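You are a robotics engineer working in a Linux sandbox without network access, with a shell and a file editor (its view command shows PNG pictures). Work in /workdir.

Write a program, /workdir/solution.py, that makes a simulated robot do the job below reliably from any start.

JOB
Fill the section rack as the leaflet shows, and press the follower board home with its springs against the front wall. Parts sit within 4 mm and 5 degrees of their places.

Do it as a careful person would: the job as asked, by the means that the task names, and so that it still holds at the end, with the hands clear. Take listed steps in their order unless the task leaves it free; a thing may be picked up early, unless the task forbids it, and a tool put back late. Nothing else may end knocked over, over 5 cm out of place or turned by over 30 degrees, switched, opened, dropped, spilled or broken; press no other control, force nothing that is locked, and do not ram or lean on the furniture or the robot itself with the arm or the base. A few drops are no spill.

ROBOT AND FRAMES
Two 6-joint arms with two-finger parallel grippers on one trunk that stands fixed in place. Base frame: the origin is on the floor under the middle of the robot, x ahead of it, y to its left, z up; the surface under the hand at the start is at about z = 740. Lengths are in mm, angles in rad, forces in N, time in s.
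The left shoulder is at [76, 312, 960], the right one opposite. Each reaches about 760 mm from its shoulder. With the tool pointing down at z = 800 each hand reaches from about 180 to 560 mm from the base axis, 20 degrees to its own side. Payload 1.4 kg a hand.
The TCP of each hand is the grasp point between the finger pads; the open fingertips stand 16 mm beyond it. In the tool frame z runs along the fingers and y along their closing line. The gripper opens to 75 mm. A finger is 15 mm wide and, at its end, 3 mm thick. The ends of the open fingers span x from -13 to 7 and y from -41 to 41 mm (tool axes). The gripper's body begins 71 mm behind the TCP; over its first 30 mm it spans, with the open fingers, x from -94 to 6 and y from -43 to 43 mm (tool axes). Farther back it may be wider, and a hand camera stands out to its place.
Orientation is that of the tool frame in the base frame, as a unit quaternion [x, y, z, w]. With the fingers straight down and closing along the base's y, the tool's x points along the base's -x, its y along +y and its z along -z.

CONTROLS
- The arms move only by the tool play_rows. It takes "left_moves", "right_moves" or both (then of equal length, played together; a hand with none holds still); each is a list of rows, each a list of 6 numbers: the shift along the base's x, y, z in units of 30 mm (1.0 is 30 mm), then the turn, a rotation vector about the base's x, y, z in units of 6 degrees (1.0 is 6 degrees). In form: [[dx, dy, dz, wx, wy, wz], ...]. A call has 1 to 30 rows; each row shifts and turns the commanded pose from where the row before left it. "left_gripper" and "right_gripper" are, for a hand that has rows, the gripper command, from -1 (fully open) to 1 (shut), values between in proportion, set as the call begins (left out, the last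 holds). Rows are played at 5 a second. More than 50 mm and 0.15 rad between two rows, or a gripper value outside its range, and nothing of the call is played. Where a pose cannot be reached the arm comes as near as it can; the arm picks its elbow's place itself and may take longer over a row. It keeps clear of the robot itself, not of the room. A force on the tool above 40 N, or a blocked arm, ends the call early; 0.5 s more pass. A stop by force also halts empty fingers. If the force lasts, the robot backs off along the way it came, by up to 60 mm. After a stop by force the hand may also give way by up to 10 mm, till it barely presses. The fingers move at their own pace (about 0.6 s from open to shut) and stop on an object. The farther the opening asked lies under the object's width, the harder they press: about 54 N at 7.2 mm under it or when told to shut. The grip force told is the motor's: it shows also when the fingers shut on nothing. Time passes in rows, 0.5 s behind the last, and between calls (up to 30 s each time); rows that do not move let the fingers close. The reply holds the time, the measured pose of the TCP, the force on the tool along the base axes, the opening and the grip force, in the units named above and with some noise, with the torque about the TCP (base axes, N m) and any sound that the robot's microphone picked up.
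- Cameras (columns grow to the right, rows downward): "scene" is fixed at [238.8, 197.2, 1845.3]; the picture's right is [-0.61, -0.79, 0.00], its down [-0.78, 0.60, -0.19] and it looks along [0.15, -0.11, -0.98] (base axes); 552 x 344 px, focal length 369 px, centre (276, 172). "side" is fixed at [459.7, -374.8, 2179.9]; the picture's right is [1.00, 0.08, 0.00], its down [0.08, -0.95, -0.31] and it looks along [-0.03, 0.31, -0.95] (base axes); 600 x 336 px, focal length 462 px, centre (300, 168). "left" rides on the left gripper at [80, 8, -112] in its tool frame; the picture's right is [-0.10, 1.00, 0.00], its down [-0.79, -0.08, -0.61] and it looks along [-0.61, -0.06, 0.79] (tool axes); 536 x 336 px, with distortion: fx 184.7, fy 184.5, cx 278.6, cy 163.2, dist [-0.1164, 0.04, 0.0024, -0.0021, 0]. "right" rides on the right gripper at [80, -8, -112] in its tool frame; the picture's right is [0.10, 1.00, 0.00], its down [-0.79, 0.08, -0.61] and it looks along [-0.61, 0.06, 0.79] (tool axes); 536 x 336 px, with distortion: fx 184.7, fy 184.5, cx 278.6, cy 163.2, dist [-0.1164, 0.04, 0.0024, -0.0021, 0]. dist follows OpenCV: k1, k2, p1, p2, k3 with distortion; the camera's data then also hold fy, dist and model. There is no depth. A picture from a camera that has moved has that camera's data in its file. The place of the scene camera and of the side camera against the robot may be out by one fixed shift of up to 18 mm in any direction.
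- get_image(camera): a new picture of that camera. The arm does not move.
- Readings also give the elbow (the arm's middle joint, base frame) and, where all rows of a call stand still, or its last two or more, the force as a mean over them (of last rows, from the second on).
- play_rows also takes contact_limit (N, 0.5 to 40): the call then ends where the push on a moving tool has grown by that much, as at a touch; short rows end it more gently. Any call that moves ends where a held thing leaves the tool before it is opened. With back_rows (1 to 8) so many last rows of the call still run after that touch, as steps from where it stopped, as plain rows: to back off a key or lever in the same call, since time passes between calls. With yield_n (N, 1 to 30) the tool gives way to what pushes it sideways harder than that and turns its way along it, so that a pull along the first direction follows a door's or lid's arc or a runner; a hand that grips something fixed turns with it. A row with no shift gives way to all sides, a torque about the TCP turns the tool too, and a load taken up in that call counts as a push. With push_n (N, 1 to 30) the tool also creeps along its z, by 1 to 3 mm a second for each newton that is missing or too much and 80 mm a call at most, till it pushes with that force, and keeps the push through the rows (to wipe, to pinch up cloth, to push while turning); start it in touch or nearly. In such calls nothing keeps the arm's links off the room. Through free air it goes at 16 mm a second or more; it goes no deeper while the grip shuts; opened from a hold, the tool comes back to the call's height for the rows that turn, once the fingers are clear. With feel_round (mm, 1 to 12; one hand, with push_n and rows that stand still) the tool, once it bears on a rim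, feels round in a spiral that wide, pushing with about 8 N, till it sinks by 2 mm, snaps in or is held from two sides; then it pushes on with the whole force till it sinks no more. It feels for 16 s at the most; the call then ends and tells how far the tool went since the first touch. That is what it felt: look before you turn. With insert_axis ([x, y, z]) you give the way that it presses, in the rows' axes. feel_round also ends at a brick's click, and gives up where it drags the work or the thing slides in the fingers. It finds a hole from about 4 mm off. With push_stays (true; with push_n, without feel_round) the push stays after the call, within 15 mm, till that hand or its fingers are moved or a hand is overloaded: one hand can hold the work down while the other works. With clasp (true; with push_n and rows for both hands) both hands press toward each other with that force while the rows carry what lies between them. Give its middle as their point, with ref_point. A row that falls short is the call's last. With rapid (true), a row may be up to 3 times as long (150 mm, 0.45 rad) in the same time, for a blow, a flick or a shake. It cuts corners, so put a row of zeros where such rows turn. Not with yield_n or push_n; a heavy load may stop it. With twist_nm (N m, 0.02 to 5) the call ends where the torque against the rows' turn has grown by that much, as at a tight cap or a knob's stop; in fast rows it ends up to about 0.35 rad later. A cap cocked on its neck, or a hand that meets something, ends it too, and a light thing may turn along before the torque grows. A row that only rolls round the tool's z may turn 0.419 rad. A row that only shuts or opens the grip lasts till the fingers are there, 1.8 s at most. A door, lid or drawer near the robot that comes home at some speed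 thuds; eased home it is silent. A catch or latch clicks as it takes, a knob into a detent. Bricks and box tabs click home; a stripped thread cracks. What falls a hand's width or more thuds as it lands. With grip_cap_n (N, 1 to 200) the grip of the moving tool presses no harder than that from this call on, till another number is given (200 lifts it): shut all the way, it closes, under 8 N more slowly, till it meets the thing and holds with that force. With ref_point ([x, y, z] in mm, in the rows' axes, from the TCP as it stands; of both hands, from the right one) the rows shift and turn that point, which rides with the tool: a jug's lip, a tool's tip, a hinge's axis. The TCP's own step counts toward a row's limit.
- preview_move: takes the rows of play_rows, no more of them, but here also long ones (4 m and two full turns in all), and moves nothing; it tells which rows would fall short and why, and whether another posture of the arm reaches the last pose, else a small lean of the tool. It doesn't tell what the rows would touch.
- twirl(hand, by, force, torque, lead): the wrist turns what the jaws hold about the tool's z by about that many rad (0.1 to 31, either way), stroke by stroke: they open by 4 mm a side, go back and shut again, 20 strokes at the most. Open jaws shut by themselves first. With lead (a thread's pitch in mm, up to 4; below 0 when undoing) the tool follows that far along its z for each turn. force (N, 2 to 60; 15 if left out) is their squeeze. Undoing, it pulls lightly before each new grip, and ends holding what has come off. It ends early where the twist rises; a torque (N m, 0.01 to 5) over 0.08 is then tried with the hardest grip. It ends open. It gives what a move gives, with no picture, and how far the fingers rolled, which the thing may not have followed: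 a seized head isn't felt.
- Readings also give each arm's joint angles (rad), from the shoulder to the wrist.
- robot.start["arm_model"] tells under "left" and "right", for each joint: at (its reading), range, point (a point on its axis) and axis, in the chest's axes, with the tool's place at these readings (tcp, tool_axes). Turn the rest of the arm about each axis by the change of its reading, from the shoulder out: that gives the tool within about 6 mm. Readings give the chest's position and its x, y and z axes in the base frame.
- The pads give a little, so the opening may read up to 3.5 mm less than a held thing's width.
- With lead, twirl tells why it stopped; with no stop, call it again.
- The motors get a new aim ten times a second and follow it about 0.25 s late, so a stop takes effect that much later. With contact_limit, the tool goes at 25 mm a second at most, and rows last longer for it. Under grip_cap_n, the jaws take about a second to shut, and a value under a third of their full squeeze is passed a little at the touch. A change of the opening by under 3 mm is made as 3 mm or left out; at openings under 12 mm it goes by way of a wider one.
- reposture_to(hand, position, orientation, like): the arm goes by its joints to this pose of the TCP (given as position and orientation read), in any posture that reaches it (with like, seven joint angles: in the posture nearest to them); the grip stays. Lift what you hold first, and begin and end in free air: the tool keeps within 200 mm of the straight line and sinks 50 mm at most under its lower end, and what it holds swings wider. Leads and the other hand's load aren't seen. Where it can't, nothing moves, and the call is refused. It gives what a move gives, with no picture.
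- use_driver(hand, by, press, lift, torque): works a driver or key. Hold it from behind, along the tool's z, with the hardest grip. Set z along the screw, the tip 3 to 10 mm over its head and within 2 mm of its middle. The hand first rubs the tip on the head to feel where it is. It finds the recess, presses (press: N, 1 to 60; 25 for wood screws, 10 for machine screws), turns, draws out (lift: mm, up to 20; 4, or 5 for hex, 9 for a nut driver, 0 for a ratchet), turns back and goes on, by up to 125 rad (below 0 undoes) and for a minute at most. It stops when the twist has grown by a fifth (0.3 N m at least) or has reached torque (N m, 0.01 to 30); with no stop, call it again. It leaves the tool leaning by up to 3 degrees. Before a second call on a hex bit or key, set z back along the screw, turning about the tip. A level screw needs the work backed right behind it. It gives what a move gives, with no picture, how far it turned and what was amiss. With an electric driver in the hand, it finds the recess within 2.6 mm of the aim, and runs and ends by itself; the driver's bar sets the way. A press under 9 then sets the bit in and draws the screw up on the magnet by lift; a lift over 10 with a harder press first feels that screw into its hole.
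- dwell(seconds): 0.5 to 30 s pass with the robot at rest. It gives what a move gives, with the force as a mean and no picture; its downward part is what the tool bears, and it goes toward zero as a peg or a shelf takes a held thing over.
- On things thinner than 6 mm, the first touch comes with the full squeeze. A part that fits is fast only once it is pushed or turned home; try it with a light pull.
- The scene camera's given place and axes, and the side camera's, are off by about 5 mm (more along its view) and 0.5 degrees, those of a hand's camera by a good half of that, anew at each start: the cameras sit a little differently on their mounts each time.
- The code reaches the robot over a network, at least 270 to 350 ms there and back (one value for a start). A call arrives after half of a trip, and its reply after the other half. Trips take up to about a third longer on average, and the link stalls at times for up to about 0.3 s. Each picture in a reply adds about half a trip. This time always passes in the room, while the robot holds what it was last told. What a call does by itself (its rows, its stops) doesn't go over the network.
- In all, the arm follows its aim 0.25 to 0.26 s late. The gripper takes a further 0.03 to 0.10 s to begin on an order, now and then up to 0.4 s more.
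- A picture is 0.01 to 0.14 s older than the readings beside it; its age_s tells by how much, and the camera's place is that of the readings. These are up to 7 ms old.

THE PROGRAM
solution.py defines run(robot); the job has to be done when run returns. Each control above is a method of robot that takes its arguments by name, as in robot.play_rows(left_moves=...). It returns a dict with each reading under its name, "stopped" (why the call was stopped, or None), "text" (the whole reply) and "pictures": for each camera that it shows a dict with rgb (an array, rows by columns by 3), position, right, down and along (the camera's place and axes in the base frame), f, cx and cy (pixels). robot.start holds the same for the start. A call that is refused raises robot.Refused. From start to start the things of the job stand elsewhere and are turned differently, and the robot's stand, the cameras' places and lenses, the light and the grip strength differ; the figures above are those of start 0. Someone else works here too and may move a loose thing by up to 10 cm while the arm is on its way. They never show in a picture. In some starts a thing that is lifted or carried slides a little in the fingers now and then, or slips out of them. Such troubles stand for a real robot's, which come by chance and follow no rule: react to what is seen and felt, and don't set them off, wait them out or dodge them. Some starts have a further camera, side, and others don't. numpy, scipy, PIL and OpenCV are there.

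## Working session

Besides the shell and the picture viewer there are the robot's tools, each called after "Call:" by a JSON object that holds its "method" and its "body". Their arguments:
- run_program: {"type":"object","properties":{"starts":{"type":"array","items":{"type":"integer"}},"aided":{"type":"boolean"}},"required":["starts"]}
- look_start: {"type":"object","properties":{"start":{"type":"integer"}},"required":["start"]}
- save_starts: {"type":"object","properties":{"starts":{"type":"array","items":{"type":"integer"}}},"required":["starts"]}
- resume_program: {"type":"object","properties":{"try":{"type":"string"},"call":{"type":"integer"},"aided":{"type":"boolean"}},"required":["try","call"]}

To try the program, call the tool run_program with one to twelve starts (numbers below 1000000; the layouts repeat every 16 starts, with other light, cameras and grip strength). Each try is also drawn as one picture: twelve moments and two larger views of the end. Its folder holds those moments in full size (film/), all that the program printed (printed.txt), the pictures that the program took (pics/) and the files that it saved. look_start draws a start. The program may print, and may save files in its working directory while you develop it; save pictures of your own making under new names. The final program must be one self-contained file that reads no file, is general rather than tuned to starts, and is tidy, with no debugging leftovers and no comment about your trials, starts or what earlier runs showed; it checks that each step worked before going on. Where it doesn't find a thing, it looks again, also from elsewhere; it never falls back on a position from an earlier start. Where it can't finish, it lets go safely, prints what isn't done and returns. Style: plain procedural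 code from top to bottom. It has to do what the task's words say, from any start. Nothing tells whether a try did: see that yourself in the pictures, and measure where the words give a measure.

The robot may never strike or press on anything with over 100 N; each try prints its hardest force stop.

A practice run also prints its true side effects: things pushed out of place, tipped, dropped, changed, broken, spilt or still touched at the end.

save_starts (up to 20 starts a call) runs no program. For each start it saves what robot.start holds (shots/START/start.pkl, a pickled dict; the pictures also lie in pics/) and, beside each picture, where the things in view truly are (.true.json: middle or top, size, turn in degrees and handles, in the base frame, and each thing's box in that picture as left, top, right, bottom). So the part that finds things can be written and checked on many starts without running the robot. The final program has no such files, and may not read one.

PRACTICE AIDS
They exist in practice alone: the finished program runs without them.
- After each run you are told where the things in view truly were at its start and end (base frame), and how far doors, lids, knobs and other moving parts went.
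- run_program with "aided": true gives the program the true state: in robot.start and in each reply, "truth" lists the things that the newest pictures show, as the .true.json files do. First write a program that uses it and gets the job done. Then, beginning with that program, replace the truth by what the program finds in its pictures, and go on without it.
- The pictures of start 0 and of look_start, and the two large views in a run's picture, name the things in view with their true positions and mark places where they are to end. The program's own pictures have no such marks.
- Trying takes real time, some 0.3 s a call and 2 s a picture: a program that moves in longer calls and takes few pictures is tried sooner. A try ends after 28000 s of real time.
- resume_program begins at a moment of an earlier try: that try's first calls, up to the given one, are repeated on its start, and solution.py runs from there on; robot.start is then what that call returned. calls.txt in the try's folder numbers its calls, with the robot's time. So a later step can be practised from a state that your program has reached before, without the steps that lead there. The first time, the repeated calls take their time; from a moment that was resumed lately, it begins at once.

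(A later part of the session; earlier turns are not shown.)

```bash
cd /workdir && ls && wc -l src/*.py && cat src/10_geometry.py src/20_shapes.py
```

```text
__pycache__
aik.py
ba1.py
ba2.py
ba3.py
ba4.py
ba5.pkl
ba5.py
build.sh
core.py
e60.py
e61.py
e62.py
e63.py
e64.py
e65.py
e66.py
ed.py
ex
ex.py
fit5.pkl
kin.py
lib0.py
mont.py
pics
plan_draw.py
retr.py
runs
shots
solution.py
src
src_old
src_v2
src_v3
src_v4
src_v5
src_v6
src_v7
start0
summ.py
t1.py
t10.py
t11.py
t12.py
t13.py
t14.py
t15.py
t16.py
t17.py
t18.py
t19.py
t2.py
t20.py
t21.py
t22.py
t3.py
t30.py
t31.py
t32.py
t33.py
t34.py
t35.py
t36.py
t37.py
t38.py
t39.py
t4.py
t40.py
t41.py
t42.py
t43.py
t44.py
t45.py
t46.py
t5.py
t50.py
t51.py
t52.py
t53.py
t54.py
t55.py
t56.py
t57.py
t58.py
t59.py
t6.py
t60.py
t61.py
t62.py
t7.py
t8.py
t9.py
v
vis0.py
  182 src/10_geometry.py
  143 src/20_shapes.py
  323 src/30_vision.py
  208 src/35_search.py
  137 src/40_motion.py
   97 src/50_paths.py
  315 src/60_plan.py
  177 src/65_handle.py
  184 src/70_insert.py
  179 src/80_job.py
  143 src/dbg.py
 2088 total
from itertools import islice, product

import cv2
import numpy as np
from scipy.fft import fft2, ifft2
from scipy.ndimage import gaussian_filter
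from scipy.spatial import cKDTree
from scipy.spatial.transform import Rotation

HANDS = ('left', 'right')
TABLE = 740.0
DOWN = np.diag([-1.0, 1.0, -1.0, 1.0])


class Trouble(Exception):
    """A step has not worked out."""


def need(condition, otherwise):
    if not condition:
        raise Trouble(otherwise)


# ---------------------------------------------------------------- poses

def pose(R=np.eye(3), p=(0, 0, 0)):
    M = np.eye(4)
    M[:3, :3], M[:3, 3] = R, p
    return M


def shift(x=0.0, y=0.0, z=0.0):
    return pose(p=(x, y, z))


def twist(v):
    """Pose from a shift (mm) and a rotation vector (rad)."""
    return pose(cv2.Rodrigues(np.array(v[3:], float))[0], v[:3])


def turn(x=0.0, y=0.0, z=0.0):
    """Pose from a rotation vector in degrees."""
    return twist(np.r_[0, 0, 0, np.radians([x, y, z])])


def about(axis, angles):
    """Poses turned about one axis (0, 1 or 2) by angles in rad."""
    M = np.zeros(np.shape(angles) + (4, 4)) + np.eye(4)
    a, b = (axis + 1) % 3, (axis + 2) % 3
    M[..., a, a] = M[..., b, b] = np.cos(angles)
    M[..., b, a], M[..., a, b] = np.sin(angles), -np.sin(angles)
    return M


def untwist(M):
    return np.r_[M[:3, 3], Rotation.from_matrix(M[:3, :3]).as_rotvec()]


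def inverse(M):
    return pose(M[:3, :3].T, -M[:3, :3].T @ M[:3, 3])


def carry(M):
    """The matrix that takes a twist in the frame M to the same motion as a twist in M's parent frame."""
    A = np.kron(np.eye(2), M[:3, :3])
    A[:3, 3:] = np.cross(M[:3, 3], M[:3, :3].T).T
    return A


def apply(M, points):
    return np.asarray(points, float) @ np.swapaxes(M[..., :3, :3], -1, -2) + M[..., None, :3, 3]


def spread_of(x, y, z, about_x, about_y, about_z):
    return np.r_[x, y, z, np.radians([about_x, about_y, about_z])]


def yaw_of(M):
    return np.degrees(np.arctan2(M[1, 0], M[0, 0]))


def upright(M, z):
    return shift(M[0, 3], M[1, 3], z) @ turn(z=yaw_of(M))


def grid(x0, x1, y0, y1, z0, z1, step=20.0):
    axes = [np.linspace(a, b, int(np.ceil((b - a) / step)) + 1) for a, b in ((x0, x1), (y0, y1), (z0, z1))]
    return np.stack(np.meshgrid(*axes), -1).reshape(-1, 3)


def between(A, B, step=10.0):
    """Poses on the straight way from A to B, without A."""
    v = untwist(inverse(A) @ B)
    n = int(max(np.linalg.norm(v[:3]), 200 * np.linalg.norm(v[3:])) / step) + 1
    return np.array([A @ twist(v * k / n) for k in range(1, n + 1)])


# ---------------------------------------------------------------- arms

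SIDE = {'left': 1, 'right': -1}
Q_LOW = np.array([-2.583, -1.536, 0.035, -1.536, 0.035, -2.059])
Q_HIGH = np.array([3.019, 2.059, 3.054, 1.536, 3.107, 2.059])
UPPER_ARM, FOREARM, FOREARM_BEND = 264.0, np.hypot(245, 60), np.arctan2(60, 245)
WRIST_LINK, WRIST_TO_TCP = 74.0, np.array([44.0, 0.0, 166.35])


def other(hand):
    return HANDS[hand == 'left']


def shoulder(hand):
    return np.array([60.0, 300.0 * SIDE[hand], 960.0])


def forward(hand, q):
    """Tool poses for joint angles (..., 6)."""
    s, q = SIDE[hand], np.asarray(q, float)
    heading, fore = -s * q[..., 0], q[..., 1] + q[..., 2] - FOREARM_BEND
    lean = np.pi - q[..., 1] - q[..., 2] - q[..., 3]
    r = 20 + UPPER_ARM * np.sin(q[..., 1]) + FOREARM * np.sin(fore) + WRIST_LINK * np.sin(lean)
    z = UPPER_ARM * np.cos(q[..., 1]) + FOREARM * np.cos(fore) - WRIST_LINK * np.cos(lean)
    M = about(2, heading) @ about(1, -lean) @ about(0, s * (q[..., 4] - np.pi / 2)) @ about(2, s * q[..., 5]) @ DOWN
    M[..., :3, 3] = (np.stack([r * np.cos(heading), r * np.sin(heading), z], -1)
                     + shoulder(hand) + M[..., :3, :3] @ WRIST_TO_TCP)
    return M


def backward(hand, M):
    """Joint angles for tool poses (..., 4, 4); the elbow is past its end where they are too far."""
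    s, R = SIDE[hand], M[..., :3, :3]
    w = M[..., :3, 3] - R @ WRIST_TO_TCP - shoulder(hand)
    heading = np.arctan2(w[..., 1], w[..., 0])
    c, n, d = np.cos(heading), np.sin(heading), R[..., 2]
    lean = np.arctan2(d[..., 0] * c + d[..., 1] * n, -d[..., 2])
    r = np.hypot(w[..., 0], w[..., 1]) - 20 - WRIST_LINK * np.sin(lean)
    z = w[..., 2] + WRIST_LINK * np.cos(lean)
    bend = np.arccos(np.clip((r * r + z * z - UPPER_ARM ** 2 - FOREARM ** 2) / (2 * UPPER_ARM * FOREARM), -1, 1))
    q2 = np.arctan2(r, z) - np.arctan2(FOREARM * np.sin(bend), UPPER_ARM + FOREARM * np.cos(bend))
    q3 = np.where(bend > 0.2, bend + FOREARM_BEND, -1.0)
    q4 = np.pi - lean - q2 - bend - FOREARM_BEND
    q5 = np.pi / 2 + s * np.arcsin(np.clip(d[..., 1] * c - d[..., 0] * n, -1, 1))
    x0 = np.stack([-np.cos(lean) * c, -np.cos(lean) * n, -np.sin(lean)], -1)
    q6 = -s * np.arctan2((np.cross(x0, R[..., 0]) * d).sum(-1), (x0 * R[..., 0]).sum(-1))
    return np.stack([-s * heading, q2, q3, q4, q5, q6], -1)


def slack(q):
    """How far (rad) the joints are from their nearest end."""
    return np.minimum(q - Q_LOW, Q_HIGH - q).min(-1)


def loads(q):
    """The arm's own weight on shoulder, elbow and wrist, each about 1 when stretched out."""
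    upper, fore, hand = np.sin(q[..., 1]), np.sin(q[..., 1] + q[..., 2] - 0.15), np.sin(q[..., 1:4].sum(-1))
    return np.stack([0.55 * upper + 0.4 * fore + 0.1 * hand, 0.8 * fore + 0.25 * hand, hand], -1)


# An arm's calibration: where the hand truly is, against what the motors read.
OFFSET, SAG, BASE, MOUNT, TRIM = slice(0, 6), slice(6, 9), slice(9, 15), slice(15, 21), slice(21, 27)
TRIM_SPREAD = spread_of(0.6, 0.6, 0.6, 0.2, 0.2, 0.2)
ARM_SPREAD = np.r_[np.radians([0.6, 0.8, 0.8, 3.5, 2.5, 3.0]), np.radians([0.5] * 3), spread_of(12, 8, 4, 0.4, 0.6, 0.1),
                   spread_of(2, 2, 3, 0.3, 0.3, 0.3), TRIM_SPREAD]


def joint_error(cal, q):
    error = np.zeros_like(q) + cal[OFFSET]
    error[..., 1:4] += cal[SAG] * (loads(q) - [0.6, 0.7, 0.0])
    return error


def base_of(hand, cal):
    return shift(*shoulder(hand)) @ twist(cal[BASE]) @ shift(*-shoulder(hand))


def true_tool(hand, cal, q):
    return base_of(hand, cal) @ forward(hand, q + joint_error(cal, q)) @ twist(cal[TRIM])


def joints_for(hand, cal, M):
    """Motor angles that put the tool truly at M."""
    q = backward(hand, inverse(base_of(hand, cal)) @ M @ inverse(twist(cal[TRIM])))
    return q - joint_error(cal, q - cal[OFFSET])


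# ---------------------------------------------------------------- shapes
# Each thing has its origin in the middle of its foot, x along its length and z up.
# The rack's x runs along the separators and its front wall is at -y. The follower's springs are at its -y.

RACK_HEIGHT, RACK_FLOOR, RACK_INNER = 116.0, 6.0, (109.0, 114.0)
SLOTS = (62.4, 11.0, -40.4)
HALF = {'rack': (121, 125), 'separator': (113, 1), 'follower': (108, 5), 'stand': (118, 40),
        'section': (54, 24), 'tipped section': (54, 24), 'lying section': (54, 54)}
HEIGHT = {'rack': RACK_HEIGHT, 'separator': 88.0, 'follower': 108.0,
          'section': 108.0, 'tipped section': 108.0, 'lying section': 48.0}
FOOT = {kind: TABLE + 8 * (kind in ('separator', 'follower')) for kind in HEIGHT}
NOTCH = 19.4
PLAIN, TOP, GROOVE = 0, 1, 2

# A finger from its tip back: z, thickness and the x of its slanted edge, in the tool frame.
FINGER = np.array([(16, 2.5, -3), (0, 6.5, -9), (-20, 12.5, -25), (-40, 20.5, -43), (-52, 24, -60), (-62, 24, -94)])


def box(x0, x1, y0, y1, z0, z1):
    return [(x0, y0, z0), (x1, y1, z1)]


def outline(x, y, z, style):
    """A level rectangle, run so that its inside lies to the left."""
    c = [(-x, -y, z), (x, -y, z), (x, y, z), (-x, y, z)]
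    return [(c[k], c[(k + 1) % 4], style) for k in range(4)]


def shape_of(kind):
    """Edges (from, to, style) and solid boxes of a thing."""
    (x, y), h = HALF[kind], HEIGHT[kind]
    edges = outline(x, y, 0, PLAIN) + [((s * x, t * y, 0), (s * x, t * y, h), PLAIN) for s in (-1, 1) for t in (-1, 1)]
    boxes = [box(-x, x, -y, y, 0, h)]
    if kind == 'rack':
        a, b = RACK_INNER
        edges += outline(x, y, h, TOP) + [(q, p, style) for p, q, style in outline(a, b, h, TOP)]
        boxes = [box(-x, -a, -y, y, 0, h), box(a, x, -y, y, 0, h), box(-a, a, -y, -b, 0, h), box(-a, a, b, y, 0, h),
                 box(-14, 14, -b, b, 0, RACK_FLOOR), box(-a, -93, -b, b, 0, RACK_FLOOR), box(93, a, -b, b, 0, RACK_FLOOR)]
        for s in (-1, 1):
            edges += [((s * 14, -s * b, RACK_FLOOR), (s * 14, s * b, RACK_FLOOR), TOP),
                      ((s * 93, s * b, RACK_FLOOR), (s * 93, -s * b, RACK_FLOOR), TOP),
                      ((16, s * b, 0), (91, s * b, 0), PLAIN), ((-16, s * b, 0), (-91, s * b, 0), PLAIN)]
            edges += [((s * a, slot, 22), (s * a, slot, h - 8), GROOVE) for slot in SLOTS]
    elif kind == 'section':
        edges = [e for e in edges if e[0][0] == e[1][0]]
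        boxes = [box(-x, x, -NOTCH, NOTCH, 0, h), box(-x, -46, -y, y, 0, h), box(46, x, -y, y, 0, h)]
        for s in (-1, 1):
            edges += [((s * x, -s * y, h), (s * x, s * y, h), TOP),
                      ((s * 36, s * NOTCH, h), (-s * 36, s * NOTCH, h), TOP),
                      ((s * 53, s * y, h), (s * 47, s * y, h), TOP), ((-s * 47, s * y, h), (-s * 53, s * y, h), TOP),
                      ((s * 36, s * NOTCH, 0), (-s * 36, s * NOTCH, 0), PLAIN)]
    elif kind == 'tipped section':
        edges = outline(x, y, 0, PLAIN) + outline(x, y, h, TOP)
        edges += [((s * x, t * NOTCH, 18), (s * x, t * NOTCH, h - 18), PLAIN) for s in (-1, 1) for t in (-1, 1)]
        boxes = [box(-x, x, -NOTCH, NOTCH, 0, h), box(-x, x, -y, y, 0, 8), box(-x, x, -y, y, h - 8, h)]
    elif kind == 'lying section':
        edges = [e for e in edges if e[0][0] == e[1][0]]
        boxes = [box(-x, x, -y, y, 0, 24), box(-x, -51, -y, y, 0, h), box(51, x, -y, y, 0, h),
                 box(-x, x, -y, -51, 0, 24 + NOTCH), box(-x, x, 51, y, 0, 24 + NOTCH)]
        edges += outline(51, 51, 24.3, PLAIN)
        for s in (-1, 1):
            edges += [((s * x, -s * y, h), (s * x, s * y, h), TOP),
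                      ((s * 36, s * y, 24 + NOTCH), (-s * 36, s * y, 24 + NOTCH), TOP),
                      ((s * 36, s * y, 24 - NOTCH), (-s * 36, s * y, 24 - NOTCH), PLAIN)]
    else:
        edges += outline(x, y, h, TOP)
    return edges, boxes


def sampled(kind, step=5.0):
    """Points along the edges of a thing with their directions and styles, and its boxes."""
    edges, boxes = shape_of(kind)
    points, along, styles, numbers = [], [], [], []
    for number, (p, q, style) in enumerate(edges):
        d = np.subtract(q, p)
        n = max(2, int(np.linalg.norm(d) / step))
        points += [p + d * (k + 0.5) / n for k in range(n)]
        along += [d / np.linalg.norm(d)] * n
        styles += [style] * n
        numbers += [number] * n
    return {'points': np.array(points), 'along': np.array(along), 'style': np.array(styles),
            'edge': np.array(numbers), 'boxes': np.array(boxes, float)}


SHAPES = {kind: sampled(kind) for kind in HEIGHT}


def finger_points(side, opening):
    return np.array([(x, side * (opening / 2 + y), z) for z, thick, back in FINGER
                     for x in (back, 7) for y in (0, thick)], float)


def hand_boxes(opening):
    w = opening / 2
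    return np.array([box(-94, 8, -46, 46, -220, -62), box(60, 102, -28, 28, -133, -89), box(-10, 7, -w - 7, w + 7, -5, 16),
                     box(-30, 7, -w - 14, w + 14, -25, -5), box(-62, 7, -w - 24, w + 24, -62, -25)], float)


BODY = np.r_[grid(-94, 8, -46, 46, -101, -62), grid(55, 107, -33, 33, -138, -84), grid(-80, -8, -36, 36, -200, -125, 40)]
CORNERS = [(x, s * y, z) for s in (-1, 1)
           for x, y, z in ((102, 28, -133), (102, 28, -89), (-94, 46, -62), (-25, 42, -20), (0, 32, 16), (-80, 0, -200))]


def hand_points(opening):
    z = np.linspace(16, -62, 27)
    thick, back = (np.interp(-z, -FINGER[:, 0], FINGER[:, k]) for k in (1, 2))
    return np.concatenate([BODY] + [np.c_[7 + (back - 7) * u, side * (opening / 2 + thick * v), z]
                                    for side in (-1, 1) for u, v in ((0, 0), (0, 1), (0.5, 0.5), (1, 0))])


def body_room(hand, q):
    """How far the hand and its camera keep from the robot's shoulders and from the wider deck below them."""
    X = apply(forward(hand, q), CORNERS)
    return np.minimum(np.maximum(X[..., 0] - 170, X[..., 2] - 910), X[..., 0] - 110).min(-1)


def thing_points(kind):
    (x, y), h = HALF[kind], HEIGHT[kind]
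    return grid(-x, x, -y, y, 0, h, 15.0)


def foot_points(kind):
    x, y = HALF[kind]
    return grid(-x, x, -y, y, 0, 0, 15.0)


def clearance(points, solids):
    """Least distance of points (..., n, 3) from the table and from solids (kind, pose); below 0 inside."""
    least = points[..., 2].min(-1) - TABLE
    for kind, M in solids:
        local = apply(inverse(M), points)
        for low, high in SHAPES[kind]['boxes']:
            out = np.abs(local - (low + high) / 2) - (high - low) / 2
            least = np.minimum(least, (np.linalg.norm(np.maximum(out, 0), axis=-1) + np.minimum(out.max(-1), 0)).min(-1))
    return least


def gap(points, kind, M):
    """Least level distance of points (..., n, 3) from the ground that a thing covers."""
    out = np.abs(apply(inverse(M), points)[..., :2]) - HALF[kind]
    return np.linalg.norm(np.maximum(out, 0), axis=-1).min(-1)
```

```bash
cd /workdir && cat src/30_vision.py src/35_search.py
```

```text
# ---------------------------------------------------------------- pictures

def project(view, X):
    """Pixels of points in the camera's frame, and their derivatives by those points."""
    z = np.maximum(X[:, 2], 1.0)
    x, y = X[:, 0] / z, X[:, 1] / z
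    k1, k2, p1, p2, k3 = view['dist']
    r2 = np.minimum(x * x + y * y, 9.0)
    g, dg = 1 + r2 * (k1 + r2 * (k2 + r2 * k3)), 2 * (k1 + r2 * (2 * k2 + 3 * r2 * k3))
    uv = np.c_[x * g + 2 * p1 * x * y + p2 * (r2 + 2 * x * x), y * g + p1 * (r2 + 2 * y * y) + 2 * p2 * x * y]
    a, b, c = g + dg * x * x, dg * x * y, g + dg * y * y
    D = np.stack([np.c_[a, b, -a * x - b * y], np.c_[b, c, -b * x - c * y]], 1) / z[:, None, None]
    return uv * view['focal'] + view['centre'], D * view['focal'][:, None]


def camera_of(picture):
    axes = np.array([picture['right'], picture['down'], picture['along']]).T
    return pose(Rotation.from_matrix(axes).as_matrix(), picture['position'])


def smoothed(rgb):
    image = cv2.GaussianBlur(rgb.astype(np.float32), (0, 0), 0.6)
    return image * (190 / np.percentile(image, 97))


def make_view(W, hand, picture):
    """A hand camera's picture with the arms' joints and the pixels that its own gripper leaves free."""
    joints = dict(W['joints'])
    joints[hand] = backward(hand, camera_of(picture) @ inverse(W['mount'][hand]))
    view = {'hand': hand, 'joints': joints, 'opening': dict(W['opening']), 'rgb': picture['rgb'],
            'image': smoothed(picture['rgb']), 'dist': picture['dist'], 'focal': np.array([picture['f'], picture['fy']]),
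            'centre': np.array([picture['cx'], picture['cy']]) - 0.5}
    free = np.ones(view['image'].shape[:2], np.uint8)
    body = [(x, y, z) for x in (-40, 8) for y in (-46, 46) for z in (-62, -125)]
    to_camera = inverse(W['mount'][hand] @ twist(W['cal'][hand][MOUNT]))
    for points in (finger_points(-1, W['opening'][hand]), finger_points(1, W['opening'][hand]), body):
        uv = project(view, apply(to_camera, points))[0]
        cv2.fillConvexPoly(free, cv2.convexHull(np.round(uv).astype(np.int32)), 0)
    view['free'] = cv2.erode(free, np.ones((7, 7), np.uint8), borderValue=0)
    return view


def pixels_at(image, uv):
    u, v = np.clip(uv + 0.5, 0, np.subtract(image.shape[1::-1], 1)).astype(int).T
    return image[v, u]


def is_free(view, uv):
    return pixels_at(view['free'], uv) > 0


def is_hidden(points, eye, solids, beyond=1.0):
    """Which rays from the eye meet one of the solids (boxes, pose) before they reach their points."""
    hidden = np.zeros(len(points), bool)
    for boxes, M in solids:
        back = inverse(M)
        start = apply(back, [eye])
        ray = (apply(back, points) - start + 1e-9).T[:, None]
        t0, t1 = (boxes[:, 0] + 0.2 - start).T[..., None] / ray, (boxes[:, 1] - 0.2 - start).T[..., None] / ray
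        enter, leave = np.minimum(t0, t1).max(0), np.maximum(t0, t1).min(0)
        hidden |= ((enter < leave) & (leave > 0) & (enter < beyond)).any(0)
    return hidden


def is_doubled(uv, normal, length, owner, edge):
    """Which points of a thing fall on another of its edges that shows at a larger scale."""
    a, b = cKDTree(uv).query_pairs(6, output_type='ndarray').T
    same = ((owner[a] == owner[b]) & (edge[a] != edge[b]) & (np.abs((normal[a] * normal[b]).sum(1)) > 0.95)
            & (np.abs(((uv[a] - uv[b]) * normal[a]).sum(1)) < 1))
    return np.isin(np.arange(len(uv)), np.where(length[a] < length[b], a, b)[same])


def find_edges(view, uv, normal, style, reach):
    """Offset (px) of the likeliest picture edge along each normal, and a weight for it."""
    steps = np.arange(-np.ceil(reach.max()) - 2.5, np.ceil(reach.max()) + 2.6, 0.5)
    colour = 0
    for aside in (-1.2, 0, 1.2):
        xy = uv[:, None] + normal[:, None] * steps[:, None] + aside * (normal[:, ::-1] * [1, -1])[:, None]
        xy = xy.astype(np.float32)
        colour = colour + cv2.remap(view['image'], xy[..., 0], xy[..., 1], cv2.INTER_LINEAR,
                                    borderMode=cv2.BORDER_REPLICATE) / 3
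    change = colour[:, 6:-2] - colour[:, 2:-6]
    strength = np.linalg.norm(change, axis=2)
    strength = np.where(((style == TOP) & (reach > 3))[:, None] & (change[..., 0] > 0), 0.25 * strength, strength)
    groove = 1.5 * (colour[:, :-8, 0] + colour[:, 8:, 0] - 2 * colour[:, 4:-4, 0])
    strength = np.where((style == GROOVE)[:, None], np.maximum(groove, 0), strength)
    steps = steps[5:-5]
    before, here, after = strength[:, :-2], strength[:, 1:-1], strength[:, 2:]
    score = ((here >= before) & (here > after) & (np.abs(steps) <= reach[:, None])) * np.minimum(here, 40)
    score = score * np.exp(-(steps / reach[:, None]) ** 2)
    at = np.arange(len(uv)), score.argmax(1)
    fine = 0.25 * (before[at] - after[at]) / np.minimum(before[at] - 2 * here[at] + after[at], -1e-6)
    return steps[at[1]] + np.clip(fine, -0.25, 0.25), np.clip((here[at] - 5) / 14, 0, 1) * (score[at] > 0)


# ---------------------------------------------------------------- the estimate of arms and things
# One Kalman filter holds both arms' calibrations and the poses of all things. A held thing's pose is
# kept in its tool's frame.

ARM_AT = {'left': slice(0, 27), 'right': slice(27, 54)}


def standing(kind, mm, degrees):
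    """How unsure the pose of a thing is that stands on the table or in its stand."""
    sway = {'separator': 1.5, 'follower': 0.8}.get(kind, 0.05)
    return spread_of(mm, mm, 0.1, sway, 0.05, degrees)


def unsettle(W, things, frame, spread):
    """Allow for these things having moved together, by a twist of a frame given beside their poses."""
    A = np.zeros((len(W['cov']), 6))
    for thing in things:
        A[thing['at']] = carry(inverse(thing['pose']) @ frame) * spread
    W['cov'] = W['cov'] + A @ A.T


def put_at(W, thing, M, spread, frame=None):
    """Forget what was known of a thing's pose."""
    thing['pose'] = M
    W['cov'][thing['at'], :] = W['cov'][:, thing['at']] = 0
    unsettle(W, [thing], M if frame is None else frame, spread)


def add_thing(W, kind, M, spread):
    n = len(W['cov'])
    W['cov'] = np.pad(W['cov'], (0, 6))
    thing = {'at': slice(n, n + 6), 'kind': kind, 'hand': None, 'place': None, 'seen': (0, 0.0)}
    put_at(W, thing, M, spread)
    W['things'].append(thing)
    return thing


def forget(W, things):
    kept = [t for t in W['things'] if t not in things]
    at = np.r_[tuple(ARM_AT.values()) + tuple(t['at'] for t in kept)]
    W['things'], W['cov'] = kept, W['cov'][np.ix_(at, at)]
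    for number, thing in enumerate(kept):
        thing['at'] = slice(54 + 6 * number, 60 + 6 * number)


def rack_of(W):
    return W['things'][0]


def held_by(W, hand):
    return next((t for t in W['things'] if t['hand'] == hand), None)


def free_hands(W):
    return [hand for hand in HANDS if not held_by(W, hand)]


def placed(W):
    return [t for t in W['things'] if t['place'] is not None and not t['hand']]


def loose(W, kind=None):
    return [t for t in W['things'][1:] if t['place'] is None and not t['hand'] and kind in (None, t['kind'])]


def moved_to(W, thing, M, spread):
    """Note that a standing thing is now at about M. The rack takes its parts along."""
    things = [thing] + placed(W) * (thing['kind'] == 'rack')
    motion = twist(untwist(M @ inverse(thing['pose'])))
    for t in things:
        t['pose'] = motion @ t['pose']
    unsettle(W, things, M, spread)


def tool_of(W, hand):
    return true_tool(hand, W['cal'][hand], W['joints'][hand])


def pose_of(W, thing):
    return tool_of(W, thing['hand']) @ thing['pose'] if thing['hand'] else thing['pose']


def eye_of(W, view):
    hand = view['hand']
    cal = W['cal'][hand]
    return true_tool(hand, cal, view['joints'][hand]) @ W['mount'][hand] @ twist(cal[MOUNT])


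def tool_slopes(hand, cal, q):
    """The tool's twist in its own frame per unit of each calibration value."""
    moved = inverse(true_tool(hand, cal, q)) @ np.array([true_tool(hand, cal + d, q) for d in np.eye(len(cal)) * 1e-5])
    return np.c_[moved[:, :3, 3], moved[:, 2, 1], moved[:, 0, 2], moved[:, 1, 0]].T / 1e-5


def slopes_in(M, points, pull):
    """Change of pull . point per twist of the frame M, for points that ride in it."""
    local = pull @ M[:3, :3]
    return np.c_[local, np.cross(apply(inverse(M), points), local)]


def edge_points(W, view, things, dx):
    """The edge points of things that a view should show, with the estimate moved by dx."""
    hand = view['hand']
    if 'slopes' not in view:
        view['slopes'] = {h: tool_slopes(h, W['cal'][h], view['joints'][h]) for h in HANDS}
    cal = {h: W['cal'][h] + dx[ARM_AT[h]] for h in HANDS}
    tools = {h: true_tool(h, cal[h], view['joints'][h]) for h in HANDS}
    eye = tools[hand] @ W['mount'][hand] @ twist(cal[hand][MOUNT])
    poses = {id(t): tools.get(t['hand'], np.eye(4)) @ t['pose'] @ twist(dx[t['at']]) for t in W['things']}
    frames = [poses[id(t)] for t in things]
    shapes = [SHAPES[t['kind']] for t in things]
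    owner = np.repeat(np.arange(len(things)), [len(shape['edge']) for shape in shapes])
    points = np.concatenate([apply(M, shape['points']) for M, shape in zip(frames, shapes)])
    along = np.concatenate([shape['along'] @ M[:3, :3].T for M, shape in zip(frames, shapes)])
    style, edge = (np.concatenate([shape[key] for shape in shapes]) for key in ('style', 'edge'))
    X = apply(inverse(eye), points)
    uv, D = project(view, X)
    tangent = np.einsum('nij,nj->ni', D, along @ eye[:3, :3])
    length = np.linalg.norm(tangent, axis=1)
    keep = (X[:, 2] > 20) & (length > 0.15) & is_free(view, uv)
    solids = [(SHAPES[t['kind']]['boxes'], poses[id(t)]) for t in W['things']]
    solids += [(hand_boxes(view['opening'][h]), tools[h]) for h in HANDS if h != hand]
    keep[keep] = ~is_hidden(points[keep], eye[:3, 3], solids)
    for number, t in enumerate(things):
        if t['kind'] == 'separator':
            # of a thin board's twin edges only the outline counts, and its ends don't when it is seen edge-on
            if abs(apply(inverse(frames[number]), [eye[:3, 3]])[0, 1]) < 30:
                keep &= (owner != number) | (np.abs(along @ frames[number][:3, 0]) > 0.9)
            mine = keep & (owner == number)
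            keep[mine] = ~is_hidden(points[mine], eye[:3, 3], [(shapes[number]['boxes'], frames[number])], np.inf)
    normal = tangent[:, ::-1] * [-1, 1] / (length[:, None] + 1e-9)
    keep[keep] = ~is_doubled(uv[keep], normal[keep], length[keep], owner[keep], edge[keep])
    points, owner, normal = points[keep], owner[keep], normal[keep]
    pull = np.einsum('ni,nij->nj', normal, D[keep]) @ eye[:3, :3].T
    J = np.zeros((len(points), len(dx)))
    J[:, ARM_AT[hand]] = -slopes_in(tools[hand], points, pull) @ view['slopes'][hand]
    J[:, ARM_AT[hand]][:, MOUNT] = -slopes_in(eye, points, pull)
    for number, t in enumerate(things):
        mine, carrier = owner == number, t['hand']
        if carrier:
            J[mine, ARM_AT[carrier]] += slopes_in(tools[carrier], points[mine], pull[mine]) @ view['slopes'][carrier]
        J[mine, t['at']] = slopes_in(frames[number], points[mine], pull[mine])
    return uv[keep], normal, style[keep], J, owner, edge[keep]


def fit(W, views, things, dx, reaches):
    """Move the estimate until the things' edges lie on those of the views.

    Returns the move, the new covariance, and each thing's count of points and share of matched ones."""
    prior = np.linalg.inv(W['cov'])
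    for limit in reaches:
        rows = []
        for view in views:
            uv, normal, style, J, owner, edge = edge_points(W, view, things, dx)
            if len(uv):
                doubt = np.sqrt(((J @ W['cov']) * J).sum(1))
                reach = np.clip(3 * doubt + 1, 2, limit)
                offset, weight = find_edges(view, uv, normal, style, reach)
                # points of one edge share their errors
                _, group, size = np.unique(owner * 100 + edge, return_inverse=True, return_counts=True)
                rows.append((J, offset, weight, owner, reach, 1 / (0.25 + 0.06 * size[group])))
        if not rows:
            return dx, W['cov'], [(0, 0.0)] * len(things)
        J, offset, weight, owner, reach, trust = (np.concatenate(column) for column in zip(*rows))
        step = np.zeros_like(dx)
        for _ in range(4):
            w = trust * weight / (1 + ((offset - J @ step) / (reach / 3)) ** 2)
            information = prior + J.T @ (J * w[:, None])
            step = np.linalg.solve(information, J.T @ (w * offset) - prior @ dx)
        dx = dx + step
    match = np.minimum(2 * weight, 1) * np.exp(-(offset - J @ step) ** 2)
    seen = [(int((owner == k).sum()), match[owner == k].sum() / max(1, (owner == k).sum())) for k in range(len(things))]
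    return dx, np.linalg.inv(information), seen


def age_trims(W, joints):
    """The small remainder of an arm's calibration holds only near the posture where it was seen."""
    for hand in HANDS:
        keep = np.exp(-0.03 - np.linalg.norm(joints[hand] - W['trimmed_at'][hand]) / 0.4)
        at = slice(ARM_AT[hand].start + TRIM.start, ARM_AT[hand].stop)
        W['cal'][hand][TRIM] *= keep
        W['cov'][at, :] *= keep
        W['cov'][:, at] *= keep
        W['cov'][at, at] += np.diag((1 - keep ** 2) * TRIM_SPREAD ** 2)
    W['trimmed_at'] = joints


def merit(seen):
    return sum(count * (share - 0.3) for count, share in seen)


def is_seen(thing, least=0.45):
    count, share = thing['seen']
    return count >= 15 and share > least


def update(W, views, things, tries=1):
    """Take views of one moment into the estimate. Things that don't show where expected are left out."""
    age_trims(W, views[0]['joints'])
    root = np.linalg.cholesky(W['cov'])
    starts = [root @ W['random'].normal(size=len(root)) * (k > 0) for k in range(tries)]
    dx, cov, seen = max((fit(W, views, things, start, (14, 9, 6, 4, 2.5, 2)) for start in starts),
                        key=lambda result: merit(result[2]))
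    for thing, result in zip(things, seen):
        thing['seen'] = result
    good = [t for t in things if is_seen(t)]
    if good:
        dx, cov, _ = fit(W, views, good, dx, (2.5, 2))
        W['cov'] = (cov + cov.T) / 2
        for hand in HANDS:
            W['cal'][hand] += dx[ARM_AT[hand]]
        for thing in W['things']:
            thing['pose'] = thing['pose'] @ twist(dx[thing['at']])
    return merit(seen)


def fork(W):
    """A copy of the estimate to try something on."""
    return dict(W, cal={hand: W['cal'][hand].copy() for hand in HANDS}, cov=W['cov'].copy(),
                things=[dict(thing) for thing in W['things']])


def adopt(W, trial):
    for thing, copy in zip(W['things'], trial['things']):
        thing.update(copy)
    W.update(trial, things=W['things'])


# ---------------------------------------------------------------- finding things

CELL = 2.0
AREA = np.stack(np.meshgrid(np.arange(100, 868, CELL), np.arange(-640, 640, CELL)), -1)
COUNT = {'separator': 3, 'section': 8, 'follower': 1}
APART = {'rack': (0, 0), 'separator': (123, 11), 'follower': (118, 15),
         'section': (54, 24), 'tipped section': (54, 24), 'lying section': (40, 40)}


def edges_in(image, faint):
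    """A picture's edges as numbers under 1 with the doubled direction of their slope as phase."""
    step = ((cv2.Sobel(image, -1, 1, 0) + 1j * cv2.Sobel(image, -1, 0, 1)) ** 2).sum(-1)
    return step / (np.abs(step) + faint ** 2)


def likeness(W, views, kind, poses):
    """How well the edges of a thing at each of many poses lie on those of the views, to within some 2 mm."""
    points, along, total = SHAPES[kind]['points'][::2], SHAPES[kind]['along'][::2], 0
    for view in views:
        M = inverse(eye_of(W, view)) @ poses
        X = apply(M, points).reshape(-1, 3)
        uv, D = project(view, X)
        way = np.einsum('nij,nj->ni', D, (along @ M[:, :3, :3].swapaxes(1, 2)).reshape(-1, 3)) @ [1, 1j]
        blur = 1.2 * view['focal'][0] / np.linalg.norm(X[::50], axis=1).mean()
        edges = gaussian_filter(edges_in(view['image'], 45), blur) * view['free']
        match = -(pixels_at(edges, uv) * np.conj(way / (np.abs(way) + 0.1)) ** 2).real * (X[:, 2] > 20)
        total = total + match.reshape(len(poses), -1).mean(1)
    return total


def apart(kind, poses, M):
    """How far the corners of a thing at each of the poses are from where they are at M."""
    x, y = HALF[kind]
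    corners = [(x, y, 0), (-x, -y, 0), (x, -y, HEIGHT[kind]), (-x, y, HEIGHT[kind])]
    return np.linalg.norm(apply(poses, corners) - apply(M, corners), axis=-1).max(-1)


def likeliest(W, views, kind, poses):
    """The numbers of up to three poses that match the views best and differ from each other."""
    scores, found = likeness(W, views, kind, poses), []
    least = 0.85 * scores.max()
    while len(found) < 3 and scores.max() > least:
        found.append(scores.argmax())
        scores[apart(kind, poses, poses[found[-1]]) < 7] = -np.inf
    return found


def edge_map(W, views, kind):
    """Edges at the height of a thing's top, summed over views, with their doubled direction as phase.

    A separator's top is a thin light line."""
    points = np.c_[AREA.reshape(-1, 2), np.full(AREA.size // 2, FOOT[kind] + HEIGHT[kind])]
    edges, cover = 0, 0
    for view in views:
        X = apply(inverse(eye_of(W, view)), points)
        uv = project(view, X)[0]
        sharp = np.clip((620 - np.linalg.norm(X, axis=1)) / 200, 0, 1) * (X[:, 2] > 20) * is_free(view, uv)
        uv, sharp = uv.reshape(AREA.shape).astype(np.float32), sharp.reshape(AREA.shape[:2])
        image = cv2.remap(view['image'], uv[..., 0], uv[..., 1], cv2.INTER_LINEAR)
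        found = edges_in(image, 90)
        if kind == 'separator':
            red, line = image[..., 0], 0
            for way in np.exp(1j * np.arange(8) * np.pi / 8):
                sides = [cv2.warpAffine(red, np.c_[np.eye(2), [d * way.real, d * way.imag]], red.shape[::-1]) for d in (-2, 2)]
                line = line + np.maximum(red - np.maximum(*sides), 0) * way ** 2
            found = 0.5 * found + line / (np.abs(line) + 12)
        edges, cover = edges + sharp * found, cover + sharp
    return edges / (cover + 1)


def footprint(kind, M, margin):
    """The cells of the search area that a thing covers."""
    return (np.abs((AREA - M[:2, 3]) @ M[:2, :2]) < np.add(HALF[kind], margin)).all(-1)


def candidates(W, views, kind, count, blur=0.5):
    """The (score, pose) where the top of a further standing thing best matches the views."""
    edges = gaussian_filter(edge_map(W, views, kind), blur).astype(np.complex64)
    for thing in W['things']:
        edges[footprint(thing['kind'], pose_of(W, thing), 4)] = 0
    shape = sampled(kind, CELL)
    top = (shape['style'] == TOP) & (shape['points'][:, 2] > HEIGHT[kind] - 5)
    points, along = shape['points'][top], shape['along'][top]
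    weight = np.ones(len(points)) / len(points)
    if kind == 'separator':
        # a mere line must end where the board does
        beyond = np.array([(s * x, 0, 0) for s in (-1, 1) for x in np.arange(120, 160, CELL)])
        points, along = np.r_[points, beyond], np.r_[along, 0 * beyond + [1, 0, 0]]
        weight = np.r_[weight, np.full(len(beyond), -0.7 / len(beyond))]
    edges, best, yaws = fft2(edges), np.zeros(edges.shape), np.zeros(edges.shape)
    for yaw in np.arange(0, 90 if kind == 'rack' else 180, 4 if 'section' in kind else 1.5):
        cells, way = np.round(apply(turn(z=yaw), points) / CELL).astype(int), apply(turn(z=yaw), along)
        template = np.zeros(edges.shape, np.complex64)
        np.add.at(template, (cells[:, 1], cells[:, 0]), -weight * (way[:, 0] + 1j * way[:, 1]) ** 2)
        score = ifft2(edges * np.conj(fft2(template))).real
        best, yaws = np.maximum(best, score), np.where(score > best, yaw, yaws)
    found = []
    for _ in range(count):
        at = np.unravel_index(best.argmax(), best.shape)
        found.append((best[at], shift(*AREA[at], FOOT[kind]) @ turn(z=yaws[at])))
        best[footprint(kind, found[-1][1], APART[kind])] = 0
    return found


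def best_guess(W, views, guesses):
    """That of several (kind, pose) whose edges match the views best. A tipped section needs a clear lead."""
    merits = []
    for kind, M in guesses:
        trial = fork(W)
        thing = add_thing(trial, kind, M, standing(kind, 1, 0.3) * (1 if kind == 'rack' else 3))
        seen = fit(trial, views, [thing], np.zeros(len(trial['cov'])), (8, 5, 3, 2.5, 2))[2]
        merits.append(merit(seen) * (0.8 if kind == 'tipped section' else 1))
    return guesses[np.argmax(merits)]


def find_rack(W, views):
    """Find the rack with cameras that are still far off, and calibrate them on it."""
    seeds = []
    for view in views:
        for _, M in candidates(W, [view], 'rack', 2, 2.0):
            for angle in (0, 90):
                trial = fork(W)
                rack = add_thing(trial, 'rack', M @ turn(z=angle), standing('rack', 40, 5))
                seeds.append((update(trial, [view], [rack]), view, trial))
    _, first, trial = max(seeds, key=lambda seed: seed[0])
    rack, shown = rack_of(trial), set()
    rest = [view for view in views if view is not first]
    rest.sort(key=lambda view: (view['hand'] != first['hand'], -len(edge_points(trial, view, [rack], 0 * trial['cov'][0])[0])))
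    for view in rest:
        if update(trial, [view], [rack], 6 if view['hand'] in shown else 24) > 100:
            shown.add(view['hand'])
    if len(shown) < 2:
        return False
    # only the slots tell the rack's front from its back
    _, M = best_guess(dict(trial, things=[]), views, [('rack', rack['pose'] @ turn(z=angle)) for angle in (0, 180)])
    put_at(trial, rack, M, standing('rack', 1, 0.3))
    W.update(trial)
    return True


def shown_in(W, views, things):
    """Take views one by one into the estimate, and tell which things any of them shows well."""
    shown = []
    for view in views:
        update(W, [view], things, 2)
        shown += [t for t in things if is_seen(t, 0.6) and t not in shown]
    return shown


def find_rack_again(W, views):
    """Look for the rack at its last place and then all over the table. It may have parts in it."""
    rack = rack_of(W)
    for M in [rack['pose']] + [M for _, M in candidates(dict(W, things=[]), views, 'rack', 3, 1.5)]:
        trial = fork(W)
        M = M @ turn(z=90 * round(yaw_of(inverse(M) @ rack['pose']) / 90))
        moved_to(trial, rack_of(trial), M, standing('rack', 4, 2))
        dx, _, seen = fit(trial, views, [rack_of(trial)], np.zeros(len(W['cov'])), (10, 7, 5, 3, 2.5, 2))
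        if seen[0][1] > 0.55:
            moved_to(W, rack, M @ twist(dx[rack['at']]), standing('rack', 2, 1))
            return True
    return False


def spring_sign(W, views, M):
    """How clearly the views show two dark springs on the -y face of a follower at M; below 0 on a plain face."""
    springs = apply(M, [(x, -13, z) for x in (-66, 66) for z in (55, 65, 75)])
    board = apply(M, [(x, -5.5, z) for x in (-25, 25) for z in (55, 65, 75)])
    solids = [(SHAPES[t['kind']]['boxes'], t['pose']) for t in W['things']]
    ratios = []
    for view in views:
        eye = eye_of(W, view)
        if apply(inverse(M), [eye[:3, 3]])[0, 1] < -60:
            red, shown = [], True
            for points in (springs, board):
                X = apply(inverse(eye), points)
                uv = project(view, X)[0].astype(np.float32)
                red.append(cv2.remap(view['image'], uv[None, :, 0], uv[None, :, 1], cv2.INTER_LINEAR)[0, :, 0])
                shown = shown & (X[:, 2] > 20) & is_free(view, uv) & ~is_hidden(points, eye[:3, 3], solids)
            ratios += list((red[0] / (red[1] + 1))[shown])
    return 0.8 - np.median(ratios) if len(ratios) > 3 else 0.0


def identified(W, views, kind, M):
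    """The (kind, pose) of a part whose top has been found; the top alone doesn't tell how it is turned."""
    if kind == 'follower':
        return kind, max(M, M @ turn(z=180), key=lambda N: spring_sign(W, views, N))
    if kind == 'lying section':
        return best_guess(W, views, [(kind, M), (kind, M @ turn(z=90))])
    if kind == 'separator':
        return kind, M
    return best_guess(W, views, [('section', M), ('tipped section', M)])


def find_parts(W, views):
    """Find anew all parts that aren't in the rack. Returns whether none is missing."""
    forget(W, loose(W))
    for kind, least in (('section', 0.42), ('follower', 0.45), ('separator', 0.3), ('tipped section', 0.42),
                        ('lying section', 0.3)):
        part = kind.split()[-1]
        missing = COUNT[part] - sum(t['kind'].endswith(part) for t in W['things'])
        tops = [M for score, M in candidates(W, views, kind, missing) if score > least] if missing else []
        found = [identified(W, views, kind, M) for M in tops]
        things = [add_thing(W, kind, M, standing(kind, 4, 2)) for kind, M in found]
        if things and part != 'separator':
            shown_in(W, views, things)
    return len(W['things']) > sum(COUNT.values())
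```

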